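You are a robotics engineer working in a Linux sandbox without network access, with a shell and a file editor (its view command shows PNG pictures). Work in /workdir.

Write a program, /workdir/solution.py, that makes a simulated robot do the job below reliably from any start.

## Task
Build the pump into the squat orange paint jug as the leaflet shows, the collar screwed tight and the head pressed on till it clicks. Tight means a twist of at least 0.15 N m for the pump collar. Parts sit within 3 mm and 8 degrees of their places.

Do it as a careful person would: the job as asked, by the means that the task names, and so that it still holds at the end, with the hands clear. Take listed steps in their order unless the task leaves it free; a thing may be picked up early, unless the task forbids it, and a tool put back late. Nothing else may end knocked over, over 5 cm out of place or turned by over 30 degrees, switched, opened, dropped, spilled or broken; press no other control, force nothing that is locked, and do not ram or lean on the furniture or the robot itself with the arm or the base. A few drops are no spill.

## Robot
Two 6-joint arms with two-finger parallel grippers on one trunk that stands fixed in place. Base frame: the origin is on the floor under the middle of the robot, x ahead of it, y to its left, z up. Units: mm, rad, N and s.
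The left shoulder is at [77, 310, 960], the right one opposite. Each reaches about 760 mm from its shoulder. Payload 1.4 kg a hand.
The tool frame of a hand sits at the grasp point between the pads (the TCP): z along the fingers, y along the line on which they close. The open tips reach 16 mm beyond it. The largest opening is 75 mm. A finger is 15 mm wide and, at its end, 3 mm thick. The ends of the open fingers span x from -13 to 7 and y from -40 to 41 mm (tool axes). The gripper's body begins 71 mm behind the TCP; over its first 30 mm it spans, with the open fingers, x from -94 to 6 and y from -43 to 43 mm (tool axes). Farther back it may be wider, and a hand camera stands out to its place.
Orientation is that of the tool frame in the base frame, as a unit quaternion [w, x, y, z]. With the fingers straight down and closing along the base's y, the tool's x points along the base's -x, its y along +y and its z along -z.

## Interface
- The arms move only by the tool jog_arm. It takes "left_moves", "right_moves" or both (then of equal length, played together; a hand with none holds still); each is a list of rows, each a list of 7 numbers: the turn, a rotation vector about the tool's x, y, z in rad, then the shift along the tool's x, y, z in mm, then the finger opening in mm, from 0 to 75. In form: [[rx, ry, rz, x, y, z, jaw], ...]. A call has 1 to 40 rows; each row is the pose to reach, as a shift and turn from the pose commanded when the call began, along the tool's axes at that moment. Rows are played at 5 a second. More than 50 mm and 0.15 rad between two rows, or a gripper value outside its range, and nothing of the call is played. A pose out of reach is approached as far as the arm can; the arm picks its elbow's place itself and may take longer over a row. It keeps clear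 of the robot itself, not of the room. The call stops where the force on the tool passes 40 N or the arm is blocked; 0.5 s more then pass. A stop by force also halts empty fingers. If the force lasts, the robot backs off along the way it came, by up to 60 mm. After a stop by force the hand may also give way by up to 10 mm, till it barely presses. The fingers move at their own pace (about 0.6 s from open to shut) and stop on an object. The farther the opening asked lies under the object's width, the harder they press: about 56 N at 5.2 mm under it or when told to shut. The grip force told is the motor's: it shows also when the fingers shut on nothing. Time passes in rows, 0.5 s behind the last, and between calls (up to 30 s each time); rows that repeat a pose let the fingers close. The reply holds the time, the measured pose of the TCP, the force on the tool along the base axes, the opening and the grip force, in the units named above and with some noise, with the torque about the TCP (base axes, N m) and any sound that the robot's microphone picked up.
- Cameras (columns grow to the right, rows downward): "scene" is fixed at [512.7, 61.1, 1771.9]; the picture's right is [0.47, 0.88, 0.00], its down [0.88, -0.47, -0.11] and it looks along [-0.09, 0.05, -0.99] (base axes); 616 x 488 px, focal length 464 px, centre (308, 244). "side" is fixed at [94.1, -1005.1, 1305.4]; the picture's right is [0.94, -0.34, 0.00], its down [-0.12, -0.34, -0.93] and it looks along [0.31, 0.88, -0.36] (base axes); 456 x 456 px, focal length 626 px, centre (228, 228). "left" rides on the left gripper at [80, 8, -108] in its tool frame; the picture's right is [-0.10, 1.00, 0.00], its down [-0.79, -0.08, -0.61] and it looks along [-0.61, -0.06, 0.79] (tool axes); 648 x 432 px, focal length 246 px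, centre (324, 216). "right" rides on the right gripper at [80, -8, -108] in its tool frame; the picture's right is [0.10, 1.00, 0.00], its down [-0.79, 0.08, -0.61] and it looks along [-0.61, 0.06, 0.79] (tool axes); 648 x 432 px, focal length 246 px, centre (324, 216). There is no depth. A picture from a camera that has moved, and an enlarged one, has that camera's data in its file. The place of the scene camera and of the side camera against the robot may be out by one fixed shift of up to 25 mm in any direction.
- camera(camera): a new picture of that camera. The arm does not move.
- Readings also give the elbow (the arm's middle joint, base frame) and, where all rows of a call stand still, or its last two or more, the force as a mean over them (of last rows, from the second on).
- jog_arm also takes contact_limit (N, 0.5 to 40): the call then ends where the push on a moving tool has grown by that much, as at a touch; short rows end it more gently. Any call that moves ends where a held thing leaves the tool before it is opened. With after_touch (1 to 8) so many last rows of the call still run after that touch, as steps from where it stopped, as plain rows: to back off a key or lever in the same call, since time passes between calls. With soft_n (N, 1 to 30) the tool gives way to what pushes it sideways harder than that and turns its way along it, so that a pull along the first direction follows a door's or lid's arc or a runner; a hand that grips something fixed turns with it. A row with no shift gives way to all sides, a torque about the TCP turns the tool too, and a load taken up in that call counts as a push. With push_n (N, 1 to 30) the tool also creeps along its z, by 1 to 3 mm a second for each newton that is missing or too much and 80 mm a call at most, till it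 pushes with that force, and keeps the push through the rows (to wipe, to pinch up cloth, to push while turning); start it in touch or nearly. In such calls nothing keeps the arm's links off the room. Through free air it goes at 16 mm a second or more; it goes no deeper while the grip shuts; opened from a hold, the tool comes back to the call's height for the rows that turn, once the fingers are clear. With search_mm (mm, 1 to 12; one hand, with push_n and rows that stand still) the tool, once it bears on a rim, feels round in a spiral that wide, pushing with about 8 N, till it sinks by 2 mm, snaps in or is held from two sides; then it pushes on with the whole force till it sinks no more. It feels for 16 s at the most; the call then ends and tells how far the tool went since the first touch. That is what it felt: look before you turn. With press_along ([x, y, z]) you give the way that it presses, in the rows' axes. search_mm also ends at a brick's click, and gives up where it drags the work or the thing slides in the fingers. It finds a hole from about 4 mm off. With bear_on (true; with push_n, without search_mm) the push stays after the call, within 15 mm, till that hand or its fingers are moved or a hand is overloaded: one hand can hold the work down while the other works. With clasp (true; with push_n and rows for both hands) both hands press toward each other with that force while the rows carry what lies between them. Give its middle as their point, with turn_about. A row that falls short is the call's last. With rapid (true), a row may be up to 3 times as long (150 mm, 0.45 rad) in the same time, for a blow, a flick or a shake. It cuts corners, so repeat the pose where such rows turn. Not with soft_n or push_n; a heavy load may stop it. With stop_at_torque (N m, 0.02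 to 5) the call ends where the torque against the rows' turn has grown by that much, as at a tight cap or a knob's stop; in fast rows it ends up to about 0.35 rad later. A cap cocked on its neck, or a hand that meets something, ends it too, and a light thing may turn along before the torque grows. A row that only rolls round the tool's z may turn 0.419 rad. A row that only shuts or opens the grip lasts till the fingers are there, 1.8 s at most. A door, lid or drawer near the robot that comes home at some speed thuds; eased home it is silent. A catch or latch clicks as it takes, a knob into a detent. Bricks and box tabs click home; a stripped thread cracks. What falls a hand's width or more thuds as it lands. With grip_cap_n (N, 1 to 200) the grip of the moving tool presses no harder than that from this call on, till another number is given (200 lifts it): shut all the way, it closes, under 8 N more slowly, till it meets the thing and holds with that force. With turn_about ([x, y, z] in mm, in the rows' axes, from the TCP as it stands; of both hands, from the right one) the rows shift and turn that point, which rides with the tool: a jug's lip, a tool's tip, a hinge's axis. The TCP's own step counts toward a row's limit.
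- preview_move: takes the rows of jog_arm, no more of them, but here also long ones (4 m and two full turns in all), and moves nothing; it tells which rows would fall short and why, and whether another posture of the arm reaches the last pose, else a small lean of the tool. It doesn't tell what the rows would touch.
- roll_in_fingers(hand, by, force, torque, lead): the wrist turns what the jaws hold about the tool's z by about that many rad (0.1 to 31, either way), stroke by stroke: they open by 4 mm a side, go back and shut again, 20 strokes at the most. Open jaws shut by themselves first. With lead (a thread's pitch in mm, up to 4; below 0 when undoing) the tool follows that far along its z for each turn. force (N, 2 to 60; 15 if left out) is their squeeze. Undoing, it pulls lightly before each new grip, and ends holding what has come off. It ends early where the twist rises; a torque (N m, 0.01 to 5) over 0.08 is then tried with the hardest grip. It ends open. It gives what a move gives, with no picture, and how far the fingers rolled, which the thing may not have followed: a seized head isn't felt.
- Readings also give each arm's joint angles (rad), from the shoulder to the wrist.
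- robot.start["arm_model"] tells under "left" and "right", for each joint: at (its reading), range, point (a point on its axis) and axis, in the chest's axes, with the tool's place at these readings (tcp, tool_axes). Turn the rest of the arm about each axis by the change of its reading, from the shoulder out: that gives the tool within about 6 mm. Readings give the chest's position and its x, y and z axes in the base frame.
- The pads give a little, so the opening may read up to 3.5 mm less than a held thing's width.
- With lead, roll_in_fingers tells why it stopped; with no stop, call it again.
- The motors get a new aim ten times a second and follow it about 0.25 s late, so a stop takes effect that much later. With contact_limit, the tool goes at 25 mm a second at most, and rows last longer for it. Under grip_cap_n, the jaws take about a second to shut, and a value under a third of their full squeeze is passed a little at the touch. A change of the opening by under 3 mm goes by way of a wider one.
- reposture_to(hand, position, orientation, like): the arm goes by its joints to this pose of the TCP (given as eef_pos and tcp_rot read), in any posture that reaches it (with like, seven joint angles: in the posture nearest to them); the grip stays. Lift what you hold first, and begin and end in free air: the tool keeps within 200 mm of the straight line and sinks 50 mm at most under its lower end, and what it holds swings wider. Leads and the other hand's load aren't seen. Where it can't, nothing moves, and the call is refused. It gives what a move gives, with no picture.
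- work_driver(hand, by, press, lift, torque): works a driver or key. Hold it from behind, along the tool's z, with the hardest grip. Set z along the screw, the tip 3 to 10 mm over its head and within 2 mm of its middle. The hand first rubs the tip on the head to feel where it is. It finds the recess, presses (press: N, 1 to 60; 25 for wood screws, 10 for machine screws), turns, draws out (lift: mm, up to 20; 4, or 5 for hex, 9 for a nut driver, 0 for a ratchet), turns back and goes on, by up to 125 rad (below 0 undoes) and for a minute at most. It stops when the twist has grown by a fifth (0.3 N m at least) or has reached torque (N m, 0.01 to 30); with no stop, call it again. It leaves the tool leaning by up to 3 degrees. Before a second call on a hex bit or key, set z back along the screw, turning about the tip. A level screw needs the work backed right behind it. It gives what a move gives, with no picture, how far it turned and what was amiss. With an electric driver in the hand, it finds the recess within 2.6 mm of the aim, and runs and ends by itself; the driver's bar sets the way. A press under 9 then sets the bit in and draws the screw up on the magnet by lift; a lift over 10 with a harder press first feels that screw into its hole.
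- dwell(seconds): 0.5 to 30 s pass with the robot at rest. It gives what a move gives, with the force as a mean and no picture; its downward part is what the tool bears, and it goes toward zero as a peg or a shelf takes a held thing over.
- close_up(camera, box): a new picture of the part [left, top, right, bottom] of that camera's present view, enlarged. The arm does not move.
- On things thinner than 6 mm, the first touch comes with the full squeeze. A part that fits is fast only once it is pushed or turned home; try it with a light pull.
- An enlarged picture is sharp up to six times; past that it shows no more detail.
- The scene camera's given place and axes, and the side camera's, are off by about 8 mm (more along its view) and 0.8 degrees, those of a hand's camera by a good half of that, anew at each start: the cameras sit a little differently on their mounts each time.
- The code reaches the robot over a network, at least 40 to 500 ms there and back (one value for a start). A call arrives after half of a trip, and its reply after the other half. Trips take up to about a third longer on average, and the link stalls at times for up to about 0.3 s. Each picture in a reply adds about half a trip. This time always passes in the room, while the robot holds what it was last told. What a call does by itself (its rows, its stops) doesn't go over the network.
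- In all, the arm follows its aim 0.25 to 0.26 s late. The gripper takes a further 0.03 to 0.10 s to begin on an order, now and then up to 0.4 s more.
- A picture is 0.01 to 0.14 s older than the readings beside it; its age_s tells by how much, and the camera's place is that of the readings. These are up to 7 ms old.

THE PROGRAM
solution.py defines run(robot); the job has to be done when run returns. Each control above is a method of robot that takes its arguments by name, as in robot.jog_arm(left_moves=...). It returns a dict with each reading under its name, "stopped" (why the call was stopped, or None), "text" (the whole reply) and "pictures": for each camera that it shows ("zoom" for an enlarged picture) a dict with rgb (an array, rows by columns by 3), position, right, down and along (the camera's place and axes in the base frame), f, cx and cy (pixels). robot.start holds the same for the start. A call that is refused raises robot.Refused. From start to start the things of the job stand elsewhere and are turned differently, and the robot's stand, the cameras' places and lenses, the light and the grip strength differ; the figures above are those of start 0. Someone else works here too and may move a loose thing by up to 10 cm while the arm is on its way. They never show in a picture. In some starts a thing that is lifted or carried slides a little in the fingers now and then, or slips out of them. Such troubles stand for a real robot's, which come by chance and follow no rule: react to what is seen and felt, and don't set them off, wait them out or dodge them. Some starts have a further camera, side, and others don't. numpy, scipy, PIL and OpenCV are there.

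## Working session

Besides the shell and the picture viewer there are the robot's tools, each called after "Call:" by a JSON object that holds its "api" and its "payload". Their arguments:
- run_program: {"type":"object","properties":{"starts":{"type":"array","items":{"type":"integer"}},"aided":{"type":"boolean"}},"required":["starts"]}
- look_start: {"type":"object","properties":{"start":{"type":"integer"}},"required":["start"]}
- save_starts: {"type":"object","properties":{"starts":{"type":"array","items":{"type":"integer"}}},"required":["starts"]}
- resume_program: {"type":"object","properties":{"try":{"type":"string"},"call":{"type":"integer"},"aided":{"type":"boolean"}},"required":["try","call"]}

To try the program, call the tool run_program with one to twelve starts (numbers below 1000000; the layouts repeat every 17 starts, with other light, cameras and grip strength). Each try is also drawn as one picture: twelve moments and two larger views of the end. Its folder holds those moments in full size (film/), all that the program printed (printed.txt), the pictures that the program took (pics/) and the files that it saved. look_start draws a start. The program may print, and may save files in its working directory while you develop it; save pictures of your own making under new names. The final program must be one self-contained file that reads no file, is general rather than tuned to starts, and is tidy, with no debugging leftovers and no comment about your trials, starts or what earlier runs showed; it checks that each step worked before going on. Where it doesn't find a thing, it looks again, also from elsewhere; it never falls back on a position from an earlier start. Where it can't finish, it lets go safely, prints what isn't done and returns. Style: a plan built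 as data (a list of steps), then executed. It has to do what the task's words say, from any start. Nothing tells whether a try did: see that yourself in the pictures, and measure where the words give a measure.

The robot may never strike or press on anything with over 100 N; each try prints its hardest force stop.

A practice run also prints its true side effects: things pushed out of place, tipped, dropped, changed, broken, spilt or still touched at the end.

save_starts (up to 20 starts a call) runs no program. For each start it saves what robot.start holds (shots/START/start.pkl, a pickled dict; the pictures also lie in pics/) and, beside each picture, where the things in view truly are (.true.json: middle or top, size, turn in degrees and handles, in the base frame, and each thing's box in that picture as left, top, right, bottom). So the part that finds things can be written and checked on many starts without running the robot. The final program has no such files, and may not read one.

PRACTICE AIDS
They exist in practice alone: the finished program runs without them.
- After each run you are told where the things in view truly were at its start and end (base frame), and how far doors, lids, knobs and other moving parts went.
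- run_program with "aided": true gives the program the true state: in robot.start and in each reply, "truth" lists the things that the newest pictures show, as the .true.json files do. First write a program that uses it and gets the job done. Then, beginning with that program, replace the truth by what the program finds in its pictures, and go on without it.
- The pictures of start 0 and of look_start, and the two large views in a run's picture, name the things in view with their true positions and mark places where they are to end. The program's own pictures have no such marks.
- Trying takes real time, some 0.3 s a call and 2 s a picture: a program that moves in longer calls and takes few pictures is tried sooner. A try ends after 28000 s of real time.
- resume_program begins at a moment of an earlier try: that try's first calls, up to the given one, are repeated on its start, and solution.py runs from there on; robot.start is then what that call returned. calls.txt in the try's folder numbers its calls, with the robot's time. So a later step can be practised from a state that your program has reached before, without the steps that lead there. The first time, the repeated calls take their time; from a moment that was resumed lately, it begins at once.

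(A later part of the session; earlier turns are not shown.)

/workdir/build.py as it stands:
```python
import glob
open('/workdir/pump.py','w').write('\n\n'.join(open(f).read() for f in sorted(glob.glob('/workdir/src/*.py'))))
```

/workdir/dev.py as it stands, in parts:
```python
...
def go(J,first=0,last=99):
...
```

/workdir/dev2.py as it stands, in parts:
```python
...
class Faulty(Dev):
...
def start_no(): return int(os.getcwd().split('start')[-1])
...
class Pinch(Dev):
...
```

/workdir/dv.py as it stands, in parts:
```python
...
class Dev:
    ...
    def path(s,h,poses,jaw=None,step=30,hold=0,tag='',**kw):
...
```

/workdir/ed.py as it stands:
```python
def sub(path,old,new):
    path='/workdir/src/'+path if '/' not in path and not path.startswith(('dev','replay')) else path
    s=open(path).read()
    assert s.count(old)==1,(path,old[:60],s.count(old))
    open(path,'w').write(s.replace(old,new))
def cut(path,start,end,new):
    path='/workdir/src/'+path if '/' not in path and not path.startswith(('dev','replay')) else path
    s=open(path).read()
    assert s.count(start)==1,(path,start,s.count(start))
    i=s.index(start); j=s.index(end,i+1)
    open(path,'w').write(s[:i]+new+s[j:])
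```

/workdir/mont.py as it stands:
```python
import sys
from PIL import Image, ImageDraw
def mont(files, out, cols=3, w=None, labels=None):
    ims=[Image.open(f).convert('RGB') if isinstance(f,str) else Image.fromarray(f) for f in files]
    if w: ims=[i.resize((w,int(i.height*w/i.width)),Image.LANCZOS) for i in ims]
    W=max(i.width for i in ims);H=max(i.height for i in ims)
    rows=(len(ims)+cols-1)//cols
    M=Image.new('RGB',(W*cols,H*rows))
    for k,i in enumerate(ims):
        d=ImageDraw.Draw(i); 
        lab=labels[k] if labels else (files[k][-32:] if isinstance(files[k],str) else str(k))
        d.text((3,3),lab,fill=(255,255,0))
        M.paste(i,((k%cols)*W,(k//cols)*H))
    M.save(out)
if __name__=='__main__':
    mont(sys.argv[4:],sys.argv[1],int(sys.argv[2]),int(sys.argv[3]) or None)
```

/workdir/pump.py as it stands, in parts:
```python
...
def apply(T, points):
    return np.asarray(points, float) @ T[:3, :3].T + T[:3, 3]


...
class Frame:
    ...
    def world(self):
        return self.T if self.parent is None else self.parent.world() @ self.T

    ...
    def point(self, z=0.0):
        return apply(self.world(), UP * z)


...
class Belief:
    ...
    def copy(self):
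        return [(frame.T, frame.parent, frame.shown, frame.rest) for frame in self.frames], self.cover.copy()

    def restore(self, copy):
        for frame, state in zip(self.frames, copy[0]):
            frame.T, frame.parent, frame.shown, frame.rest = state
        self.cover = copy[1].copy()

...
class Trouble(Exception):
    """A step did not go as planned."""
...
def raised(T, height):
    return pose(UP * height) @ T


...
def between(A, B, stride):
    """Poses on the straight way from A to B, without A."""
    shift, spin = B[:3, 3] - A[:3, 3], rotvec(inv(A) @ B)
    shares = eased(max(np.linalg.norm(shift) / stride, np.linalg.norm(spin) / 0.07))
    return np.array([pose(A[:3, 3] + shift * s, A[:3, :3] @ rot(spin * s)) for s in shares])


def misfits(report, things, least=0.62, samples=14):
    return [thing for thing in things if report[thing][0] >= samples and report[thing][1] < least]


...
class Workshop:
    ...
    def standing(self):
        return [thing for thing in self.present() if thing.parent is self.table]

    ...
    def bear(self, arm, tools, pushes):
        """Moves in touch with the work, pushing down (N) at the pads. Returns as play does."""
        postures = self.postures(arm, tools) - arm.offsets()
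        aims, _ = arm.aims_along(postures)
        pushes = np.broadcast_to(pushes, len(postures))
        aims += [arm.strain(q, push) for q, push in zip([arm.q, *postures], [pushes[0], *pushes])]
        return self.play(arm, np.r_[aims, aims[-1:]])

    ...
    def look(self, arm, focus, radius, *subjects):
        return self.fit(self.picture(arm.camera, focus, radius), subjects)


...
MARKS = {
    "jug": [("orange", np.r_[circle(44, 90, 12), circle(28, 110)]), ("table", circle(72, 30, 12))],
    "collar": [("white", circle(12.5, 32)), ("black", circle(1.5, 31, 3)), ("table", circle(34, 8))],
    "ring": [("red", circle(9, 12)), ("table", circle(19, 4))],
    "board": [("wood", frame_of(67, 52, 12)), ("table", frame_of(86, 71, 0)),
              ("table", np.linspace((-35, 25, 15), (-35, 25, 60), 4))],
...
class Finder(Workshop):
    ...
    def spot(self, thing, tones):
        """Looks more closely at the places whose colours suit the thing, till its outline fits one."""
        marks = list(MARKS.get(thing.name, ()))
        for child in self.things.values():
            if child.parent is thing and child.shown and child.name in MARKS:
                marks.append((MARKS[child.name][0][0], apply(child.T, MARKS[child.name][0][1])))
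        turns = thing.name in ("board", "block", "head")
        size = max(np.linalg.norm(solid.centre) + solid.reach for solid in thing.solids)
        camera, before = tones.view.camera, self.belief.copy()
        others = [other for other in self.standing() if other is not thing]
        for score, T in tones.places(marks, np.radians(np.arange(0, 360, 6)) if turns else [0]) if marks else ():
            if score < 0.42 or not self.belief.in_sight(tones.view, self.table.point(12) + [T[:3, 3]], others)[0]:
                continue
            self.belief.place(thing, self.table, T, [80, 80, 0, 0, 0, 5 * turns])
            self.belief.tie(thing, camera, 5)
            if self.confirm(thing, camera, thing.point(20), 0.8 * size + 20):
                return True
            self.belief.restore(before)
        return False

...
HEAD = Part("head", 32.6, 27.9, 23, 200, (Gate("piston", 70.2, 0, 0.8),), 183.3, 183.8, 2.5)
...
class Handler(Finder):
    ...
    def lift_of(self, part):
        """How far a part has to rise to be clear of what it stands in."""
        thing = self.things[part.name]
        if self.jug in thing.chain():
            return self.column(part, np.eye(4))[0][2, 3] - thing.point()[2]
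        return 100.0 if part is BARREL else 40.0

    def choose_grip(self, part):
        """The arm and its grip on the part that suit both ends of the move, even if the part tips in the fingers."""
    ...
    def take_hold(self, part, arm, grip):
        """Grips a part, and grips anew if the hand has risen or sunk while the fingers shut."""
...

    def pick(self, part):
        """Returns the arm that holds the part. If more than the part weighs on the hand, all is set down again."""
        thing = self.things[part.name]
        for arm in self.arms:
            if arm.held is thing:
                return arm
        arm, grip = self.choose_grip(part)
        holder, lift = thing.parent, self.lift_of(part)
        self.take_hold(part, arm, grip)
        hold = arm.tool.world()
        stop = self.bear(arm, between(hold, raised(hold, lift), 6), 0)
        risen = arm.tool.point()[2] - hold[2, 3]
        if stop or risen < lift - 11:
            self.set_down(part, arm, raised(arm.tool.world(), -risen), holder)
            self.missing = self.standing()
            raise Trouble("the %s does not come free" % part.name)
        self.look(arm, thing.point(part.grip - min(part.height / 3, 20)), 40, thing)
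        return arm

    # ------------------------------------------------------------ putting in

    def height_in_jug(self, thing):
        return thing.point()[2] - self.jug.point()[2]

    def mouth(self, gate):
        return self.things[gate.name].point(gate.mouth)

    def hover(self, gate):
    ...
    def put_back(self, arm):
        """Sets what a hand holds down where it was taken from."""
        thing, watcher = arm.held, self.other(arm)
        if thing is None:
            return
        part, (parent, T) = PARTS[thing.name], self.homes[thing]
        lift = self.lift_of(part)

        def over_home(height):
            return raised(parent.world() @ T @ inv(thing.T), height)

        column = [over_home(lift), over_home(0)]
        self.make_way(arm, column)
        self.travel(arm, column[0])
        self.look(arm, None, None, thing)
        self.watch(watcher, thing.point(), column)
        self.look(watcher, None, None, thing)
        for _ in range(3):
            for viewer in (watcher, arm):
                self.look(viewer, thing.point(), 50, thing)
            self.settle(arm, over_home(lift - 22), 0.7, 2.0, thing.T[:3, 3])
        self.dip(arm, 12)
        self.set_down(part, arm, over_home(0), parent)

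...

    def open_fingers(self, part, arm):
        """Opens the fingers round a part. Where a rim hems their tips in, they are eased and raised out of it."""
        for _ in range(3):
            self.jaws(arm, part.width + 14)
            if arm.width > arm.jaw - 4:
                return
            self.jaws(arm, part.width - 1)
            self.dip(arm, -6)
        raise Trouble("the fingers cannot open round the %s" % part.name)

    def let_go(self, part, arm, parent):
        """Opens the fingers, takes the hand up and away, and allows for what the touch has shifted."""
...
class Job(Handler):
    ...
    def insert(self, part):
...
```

```bash
cd /workdir; python3 - <<'E'
from ed import *
sub('f_find.py','''        marks = list(MARKS.get(thing.name, ()))
        for child in self.things.values():
            if child.parent is thing and child.shown and child.name in MARKS:
                marks.append((MARKS[child.name][0][0], apply(child.T, MARKS[child.name][0][1])))
        turns = thing.name in ("board", "block", "head")
''','''        marks, turns = list(MARKS.get(thing.name, ())), thing.name in ("board", "block", "head")
        for child in self.things.values():
            if turns and child.parent is thing and child.shown and child.name in MARKS:
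                marks.append((MARKS[child.name][0][0], apply(child.T, MARKS[child.name][0][1])))
''')
cut('g_job.py','    def pick(self, part):','    # ------------------------------------------------------------ putting in','''    def pick(self, part):
        """Returns the arm that holds the part. If its holder comes along, both are set down again."""
        thing = self.things[part.name]
        for arm in self.arms:
            if arm.held is thing:
                return arm
        arm, grip = self.choose_grip(part)
        holder, place, lift = thing.parent, thing.T, self.lift_of(part)
        self.take_hold(part, arm, grip)
        hold = arm.tool.world()
        stop = self.bear(arm, between(hold, raised(hold, lift), 6), 0)
        risen, before = arm.tool.point()[2] - hold[2, 3], self.belief.copy()
        report = self.look(arm, thing.point(part.grip - min(part.height / 3, 20)), 40, thing)
        if stop or risen < lift - 15 or holder in misfits(report, self.standing(), samples=150):
            self.belief.restore(before)
            self.set_down(part, arm, raised(arm.tool.world(), -risen), holder, place)
            self.missing = self.standing()
            raise Trouble("the %s does not come free" % part.name)
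        return arm

''')
cut('g_job.py','        self.set_down(part, arm, over_home(0), parent)','    def open_fingers','''        self.set_down(part, arm, over_home(0), parent, T)

    def set_down(self, part, arm, tool, holder, place):
        """Lowers a part into its place on a holder, and takes the strain off the hand before letting go."""
        self.bear(arm, between(arm.tool.world(), tool, 5), 0)
        self.bear(arm, [arm.tool.world()] * 2, 0)
        self.let_go(part, arm, holder)
        self.belief.place(self.things[part.name], holder, place, [1.5, 1.5, 1, 1, 1, 3 * (part is HEAD)])

''')
E
python3 build.py; awk 'length>120' pump.py
cat > solution.py <<'E'
import sys; sys.path.insert(0,'/workdir')
from dev2 import *
def run(robot):
    n=start_no()
    if n<4060: J=Pinch(robot); J.mode='pinch'; go(J,0,2)
    else:
        J=Faulty(robot); J.faults={4060:{'back':['ball','head']},4061:{'back':['spring','collar','piston']},4062:{'jug':['head'],'back':['barrel','ring']}}[n]; go(J)
E
python3 -c "import dev2"
```

```text
(no output)
```

Call:
{"api": "run_program", "payload": {"starts": [4040,4046,4044,4027,4029,4041,4060,4061,4062]}}

```text
start 4040: the program ran to its end; ended at 231 s after 111 calls; force stops 0; side effects: none; picture: runs/046_start4040/film.png
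truly, at the start (base frame, mm): squat paint jug middle [555.0, -72.0, 807.0], turned -98.0 degrees; pump barrel middle [520.0, 140.0, 820.0], turned -73.0 degrees; valve ball middle [489.0, 53.0, 761.0], turned -163.0 degrees; pump spring middle [541.0, 68.0, 769.0], turned -163.0 degrees; pump piston middle [467.0, 124.0, 787.0], turned -163.0 degrees; dose ring middle [393.0, -197.0, 746.0], turned -145.0 degrees; pump collar middle [414.0, -104.0, 756.0], turned -53.0 degrees; pump head middle [519.0, -212.0, 776.0], turned -25.0 degrees; drying board middle [506.0, 99.0, 787.0], turned -73.0 degrees; peg block middle [522.0, -206.0, 758.0], turned -115.0 degrees
truly, at the end (base frame, mm): squat paint jug middle [555.0, -72.0, 807.0], turned -98.0 degrees; pump barrel middle [555.0, -73.0, 820.0], turned -91.0 degrees; valve ball middle [555.0, -73.0, 821.0], turned -171.0 degrees; pump spring middle [526.0, 58.0, 769.0], turned -163.0 degrees; pump piston middle [452.0, 113.0, 787.0], turned -163.0 degrees; dose ring middle [393.0, -197.0, 746.0], turned -145.0 degrees; pump collar middle [414.0, -104.0, 756.0], turned -53.0 degrees; pump head middle [519.0, -212.0, 776.0], turned -25.0 degrees; drying board middle [491.0, 88.0, 787.0], turned -73.0 degrees; peg block middle [522.0, -206.0, 758.0], turned -115.0 degrees; pump leaflet middle [761.0, -5.0, 873.0], turned -86.0 degrees
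INJECT pinch
TROUBLE call 64 pic 29 Trouble('the ball does not come free')
finished: calls 111 t 229.8 real 347

start 4046: the program ran to its end; ended at 220 s after 119 calls; force stops 0; side effects: none; picture: runs/046_start4046/film.png
truly, at the start (base frame, mm): squat paint jug middle [612.0, -81.0, 807.0], turned -88.0 degrees; pump barrel middle [500.0, 181.0, 820.0], turned -96.0 degrees; valve ball middle [437.0, 113.0, 761.0], turned 174.0 degrees; pump spring middle [492.0, 107.0, 769.0], turned 174.0 degrees; pump piston middle [445.0, 187.0, 787.0], turned 174.0 degrees; dose ring middle [508.0, -175.0, 746.0], turned -169.0 degrees; pump collar middle [442.0, -209.0, 756.0], turned -73.0 degrees; pump head middle [531.0, -267.0, 776.0], turned -4.0 degrees; peg block middle [531.0, -260.0, 758.0], turned -94.0 degrees; drying board middle [471.0, 149.0, 787.0], turned -96.0 degrees
truly, at the end (base frame, mm): squat paint jug middle [612.0, -81.0, 807.0], turned -88.0 degrees; pump barrel middle [612.0, -81.0, 820.0], turned -112.0 degrees; valve ball middle [612.0, -81.0, 821.0], turned 150.0 degrees; pump spring middle [482.0, 95.0, 769.0], turned 174.0 degrees; pump piston middle [435.0, 175.0, 787.0], turned 174.0 degrees; dose ring middle [508.0, -175.0, 746.0], turned -169.0 degrees; pump collar middle [442.0, -209.0, 756.0], turned -73.0 degrees; pump head middle [531.0, -267.0, 776.0], turned -4.0 degrees; pump leaflet middle [782.0, -20.0, 873.0], turned -90.0 degrees; drying board middle [461.0, 137.0, 787.0], turned -96.0 degrees; peg block middle [531.0, -260.0, 758.0], turned -94.0 degrees
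INJECT pinch
TROUBLE call 78 pic 37 Trouble('the ball does not come free')
finished: calls 119 t 219.0 real 321

start 4044: the program ran to its end; ended at 216 s after 111 calls; force stops 0; side effects: none; picture: runs/046_start4044/film.png
truly, at the start (base frame, mm): squat paint jug middle [549.0, -79.0, 807.0], turned -124.0 degrees; pump barrel middle [576.0, 180.0, 820.0], turned -84.0 degrees; valve ball middle [529.0, 99.0, 761.0], turned -174.0 degrees; pump spring middle [584.0, 105.0, 769.0], turned -174.0 degrees; pump piston middle [522.0, 174.0, 787.0], turned -174.0 degrees; dose ring middle [434.0, -277.0, 746.0], turned 178.0 degrees; pump collar middle [429.0, -157.0, 756.0], turned -100.0 degrees; pump head middle [512.0, -261.0, 776.0], turned 15.0 degrees; peg block middle [510.0, -254.0, 758.0], turned -75.0 degrees
truly, at the end (base frame, mm): squat paint jug middle [549.0, -79.0, 807.0], turned -124.0 degrees; pump barrel middle [550.0, -79.0, 820.0], turned -112.0 degrees; valve ball middle [550.0, -79.0, 821.0], turned 166.0 degrees; pump spring middle [571.0, 98.0, 769.0], turned -171.0 degrees; pump piston middle [506.0, 163.0, 787.0], turned -171.0 degrees; dose ring middle [434.0, -277.0, 746.0], turned 178.0 degrees; pump collar middle [429.0, -157.0, 756.0], turned -100.0 degrees; pump head middle [512.0, -261.0, 776.0], turned 15.0 degrees; drying board middle [541.0, 133.0, 787.0], turned -81.0 degrees; pump leaflet middle [756.0, 16.0, 873.0], turned -95.0 degrees; peg block middle [510.0, -254.0, 758.0], turned -75.0 degrees
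INJECT pinch
TROUBLE call 65 pic 29 Trouble('the ball does not come free')
finished: calls 111 t 214.7 real 334

start 4027: the program ran to its end; ended at 291 s after 171 calls; force stops 0; side effects: none; picture: runs/046_start4027/film.png
truly, at the start (base frame, mm): squat paint jug middle [549.0, -79.0, 807.0], turned -124.0 degrees; pump barrel middle [576.0, 180.0, 820.0], turned -84.0 degrees; valve ball middle [529.0, 99.0, 761.0], turned -174.0 degrees; pump spring middle [584.0, 105.0, 769.0], turned -174.0 degrees; pump piston middle [522.0, 174.0, 787.0], turned -174.0 degrees; dose ring middle [434.0, -278.0, 746.0], turned 178.0 degrees; pump collar middle [429.0, -157.0, 756.0], turned -100.0 degrees; pump head middle [512.0, -261.0, 776.0], turned 15.0 degrees; peg block middle [510.0, -254.0, 758.0], turned -75.0 degrees; drying board middle [555.0, 142.0, 787.0], turned -84.0 degrees
truly, at the end (base frame, mm): squat paint jug middle [549.0, -79.0, 807.0], turned -124.0 degrees; pump barrel middle [549.0, -79.0, 820.0], turned -106.0 degrees; valve ball middle [549.0, -79.0, 821.0], turned 157.0 degrees; pump spring middle [571.0, 97.0, 769.0], turned -172.0 degrees; pump piston middle [506.0, 164.0, 787.0], turned -172.0 degrees; dose ring middle [434.0, -278.0, 746.0], turned 178.0 degrees; pump collar middle [429.0, -157.0, 756.0], turned -100.0 degrees; pump head middle [512.0, -261.0, 776.0], turned 15.0 degrees; drying board middle [541.0, 133.0, 787.0], turned -82.0 degrees; pump leaflet middle [756.0, 15.0, 873.0], turned -95.0 degrees; peg block middle [510.0, -254.0, 758.0], turned -75.0 degrees
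TROUBLE call 41 pic 22 Lost('it has lost the jug')
INJECT pinch
TROUBLE call 131 pic 64 Trouble('the ball does not come free')
finished: calls 171 t 290.1 real 453

start 4029: the program ran to its end; ended at 194 s after 108 calls; force stops 0; side effects: none; picture: runs/046_start4029/film.png
truly, at the start (base frame, mm): squat paint jug middle [612.0, -81.0, 807.0], turned -88.0 degrees; pump barrel middle [500.0, 181.0, 820.0], turned -96.0 degrees; valve ball middle [437.0, 112.0, 761.0], turned 174.0 degrees; pump spring middle [492.0, 106.0, 769.0], turned 174.0 degrees; pump piston middle [445.0, 187.0, 787.0], turned 174.0 degrees; dose ring middle [508.0, -175.0, 746.0], turned -169.0 degrees; pump collar middle [442.0, -209.0, 756.0], turned -73.0 degrees; pump head middle [530.0, -267.0, 776.0], turned -4.0 degrees; peg block middle [531.0, -261.0, 758.0], turned -94.0 degrees; drying board middle [471.0, 149.0, 787.0], turned -96.0 degrees
truly, at the end (base frame, mm): squat paint jug middle [612.0, -81.0, 807.0], turned -88.0 degrees; pump barrel middle [613.0, -82.0, 820.0], turned -109.0 degrees; valve ball middle [613.0, -82.0, 821.0], turned 150.0 degrees; pump spring middle [481.0, 96.0, 769.0], turned 172.0 degrees; pump piston middle [438.0, 178.0, 787.0], turned 172.0 degrees; dose ring middle [508.0, -175.0, 746.0], turned -169.0 degrees; pump collar middle [442.0, -209.0, 756.0], turned -73.0 degrees; pump head middle [530.0, -267.0, 776.0], turned -4.0 degrees; pump leaflet middle [782.0, -20.0, 873.0], turned -90.0 degrees; drying board middle [462.0, 139.0, 787.0], turned -98.0 degrees; peg block middle [531.0, -261.0, 758.0], turned -94.0 degrees
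INJECT pinch
TROUBLE call 71 pic 35 Trouble('the ball does not come free')
finished: calls 108 t 192.9 real 318

start 4041: the program ran to its end; ended at 226 s after 102 calls; force stops 0; side effects: none; picture: runs/046_start4041/film.png
truly, at the start (base frame, mm): squat paint jug middle [567.0, -79.0, 807.0], turned -56.0 degrees; pump barrel middle [486.0, 187.0, 820.0], turned -85.0 degrees; valve ball middle [438.0, 107.0, 761.0], turned -175.0 degrees; pump spring middle [492.0, 112.0, 769.0], turned -175.0 degrees; pump piston middle [431.0, 182.0, 787.0], turned -175.0 degrees; dose ring middle [487.0, -311.0, 746.0], turned -147.0 degrees; pump collar middle [434.0, -174.0, 756.0], turned -127.0 degrees; pump head middle [573.0, -231.0, 776.0], turned 14.0 degrees; drying board middle [464.0, 150.0, 787.0], turned -85.0 degrees; peg block middle [572.0, -225.0, 758.0], turned -76.0 degrees
truly, at the end (base frame, mm): squat paint jug middle [567.0, -79.0, 807.0], turned -56.0 degrees; pump barrel middle [566.0, -79.0, 820.0], turned -98.0 degrees; valve ball middle [566.0, -79.0, 821.0], turned 160.0 degrees; pump spring middle [481.0, 101.0, 769.0], turned -176.0 degrees; pump piston middle [421.0, 172.0, 787.0], turned -176.0 degrees; dose ring middle [487.0, -311.0, 746.0], turned -147.0 degrees; pump collar middle [434.0, -174.0, 756.0], turned -127.0 degrees; pump head middle [573.0, -231.0, 776.0], turned 14.0 degrees; drying board middle [454.0, 139.0, 787.0], turned -86.0 degrees; pump leaflet middle [762.0, -78.0, 873.0], turned -92.0 degrees; peg block middle [572.0, -225.0, 758.0], turned -76.0 degrees
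INJECT pinch
TROUBLE call 65 pic 29 Trouble('the ball does not come free')
finished: calls 102 t 223.7 real 333

start 4060: the program ran to its end; ended at 905 s after 479 calls; force stops 0; side effects: none; picture: runs/046_start4060/film.png
truly, at the start (base frame, mm): squat paint jug middle [542.0, -64.0, 807.0], turned -104.0 degrees; pump barrel middle [516.0, 200.0, 820.0], turned -91.0 degrees; valve ball middle [460.0, 125.0, 761.0], turned 179.0 degrees; pump spring middle [515.0, 125.0, 769.0], turned 179.0 degrees; pump piston middle [461.0, 200.0, 787.0], turned 179.0 degrees; dose ring middle [505.0, -167.0, 746.0], turned 159.0 degrees; pump collar middle [410.0, -207.0, 756.0], turned -62.0 degrees; pump head middle [524.0, -274.0, 776.0], turned -38.0 degrees; drying board middle [491.0, 165.0, 787.0], turned -91.0 degrees; peg block middle [528.0, -269.0, 758.0], turned -128.0 degrees
truly, at the end (base frame, mm): squat paint jug middle [543.0, -61.0, 807.0], turned -110.0 degrees; pump barrel middle [544.0, -61.0, 820.0], turned -128.0 degrees; valve ball middle [544.0, -61.0, 821.0], turned 157.0 degrees; pump spring middle [544.0, -62.0, 848.0], turned 130.0 degrees; pump piston middle [543.0, -61.0, 900.0], turned 124.0 degrees; dose ring middle [543.0, -61.0, 900.0], turned 168.0 degrees; pump collar middle [543.0, -61.0, 877.0], turned 117.0 degrees; pump head middle [518.0, -52.0, 936.0], turned -110.0 degrees; drying board middle [491.0, 165.0, 787.0], turned -90.0 degrees; peg block middle [527.0, -268.0, 758.0], turned -128.0 degrees
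INJECT back ball call 75
TROUBLE call 101 pic 46 Trouble('the ball has tipped in the fingers')
INJECT back head call 404
TROUBLE call 423 pic 154 Trouble('the head has tipped in the fingers')
finished: calls 479 t 905.2 real 1301

start 4061: the program ran to its end; ended at 872 s after 450 calls; force stops 0; side effects: none; picture: runs/046_start4061/film.png
truly, at the start (base frame, mm): squat paint jug middle [549.0, -79.0, 807.0], turned -124.0 degrees; pump barrel middle [576.0, 180.0, 820.0], turned -84.0 degrees; valve ball middle [529.0, 99.0, 761.0], turned -174.0 degrees; pump spring middle [584.0, 105.0, 769.0], turned -174.0 degrees; pump piston middle [522.0, 174.0, 787.0], turned -174.0 degrees; dose ring middle [434.0, -278.0, 746.0], turned 178.0 degrees; pump collar middle [429.0, -157.0, 756.0], turned -100.0 degrees; pump head middle [512.0, -261.0, 776.0], turned 15.0 degrees; peg block middle [510.0, -254.0, 758.0], turned -75.0 degrees
truly, at the end (base frame, mm): squat paint jug middle [548.0, -78.0, 807.0], turned -134.0 degrees; pump barrel middle [548.0, -78.0, 820.0], turned -123.0 degrees; valve ball middle [548.0, -78.0, 821.0], turned 164.0 degrees; pump spring middle [549.0, -78.0, 848.0], turned 153.0 degrees; pump piston middle [548.0, -77.0, 900.0], turned 79.0 degrees; dose ring middle [548.0, -77.0, 900.0], turned -151.0 degrees; pump collar middle [548.0, -78.0, 877.0], turned 59.0 degrees; pump head middle [529.0, -59.0, 936.0], turned -134.0 degrees; peg block middle [510.0, -254.0, 758.0], turned -75.0 degrees; drying board middle [554.0, 142.0, 787.0], turned -83.0 degrees
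INJECT back spring call 94
TROUBLE call 114 pic 48 Trouble('the spring has tipped in the fingers')
INJECT back piston call 163
TROUBLE call 179 pic 73 Trouble('the piston has tipped in the fingers')
INJECT back collar call 224
TROUBLE call 240 pic 98 Trouble('the collar has tipped in the fingers')
finished: calls 450 t 872.1 real 1276

start 4062: the program ran to its end; ended at 944 s after 461 calls; force stops 0; side effects: none; picture: runs/046_start4062/film.png
truly, at the start (base frame, mm): squat paint jug middle [560.0, -56.0, 807.0], turned -100.0 degrees; pump barrel middle [560.0, 160.0, 820.0], turned -102.0 degrees; valve ball middle [490.0, 99.0, 761.0], turned 168.0 degrees; pump spring middle [544.0, 87.0, 769.0], turned 168.0 degrees; pump piston middle [506.0, 172.0, 787.0], turned 168.0 degrees; dose ring middle [552.0, -155.0, 746.0], turned 154.0 degrees; pump collar middle [406.0, -193.0, 756.0], turned -109.0 degrees; pump head middle [571.0, -256.0, 776.0], turned -12.0 degrees; peg block middle [572.0, -249.0, 758.0], turned -102.0 degrees; drying board middle [528.0, 131.0, 787.0], turned -102.0 degrees
truly, at the end (base frame, mm): squat paint jug middle [489.0, -55.0, 807.0], turned -112.0 degrees; pump barrel middle [489.0, -55.0, 820.0], turned -153.0 degrees; valve ball middle [489.0, -55.0, 821.0], turned 131.0 degrees; pump spring middle [490.0, -56.0, 848.0], turned 123.0 degrees; pump piston middle [489.0, -55.0, 900.0], turned 95.0 degrees; dose ring middle [489.0, -55.0, 900.0], turned 164.0 degrees; pump collar middle [489.0, -55.0, 877.0], turned -37.0 degrees; pump head middle [464.0, -45.0, 936.0], turned -111.0 degrees; peg block middle [571.0, -249.0, 758.0], turned -101.0 degrees; drying board middle [527.0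, 133.0, 787.0], turned -101.0 degrees
INJECT back barrel call 22
TROUBLE call 52 pic 23 Trouble('the barrel has tipped in the fingers')
INJECT back ring call 331
TROUBLE call 359 pic 132 Trouble('the ring has tipped in the fingers')
INJECT jug head call 406
TROUBLE call 410 pic 156 Trouble('the jug has been moved')
TROUBLE call 414 pic 160 Trouble('the jug has been moved')
TROUBLE call 419 pic 163 Trouble('the jug has been moved')
finished: calls 461 t 944.1 real 1399
```

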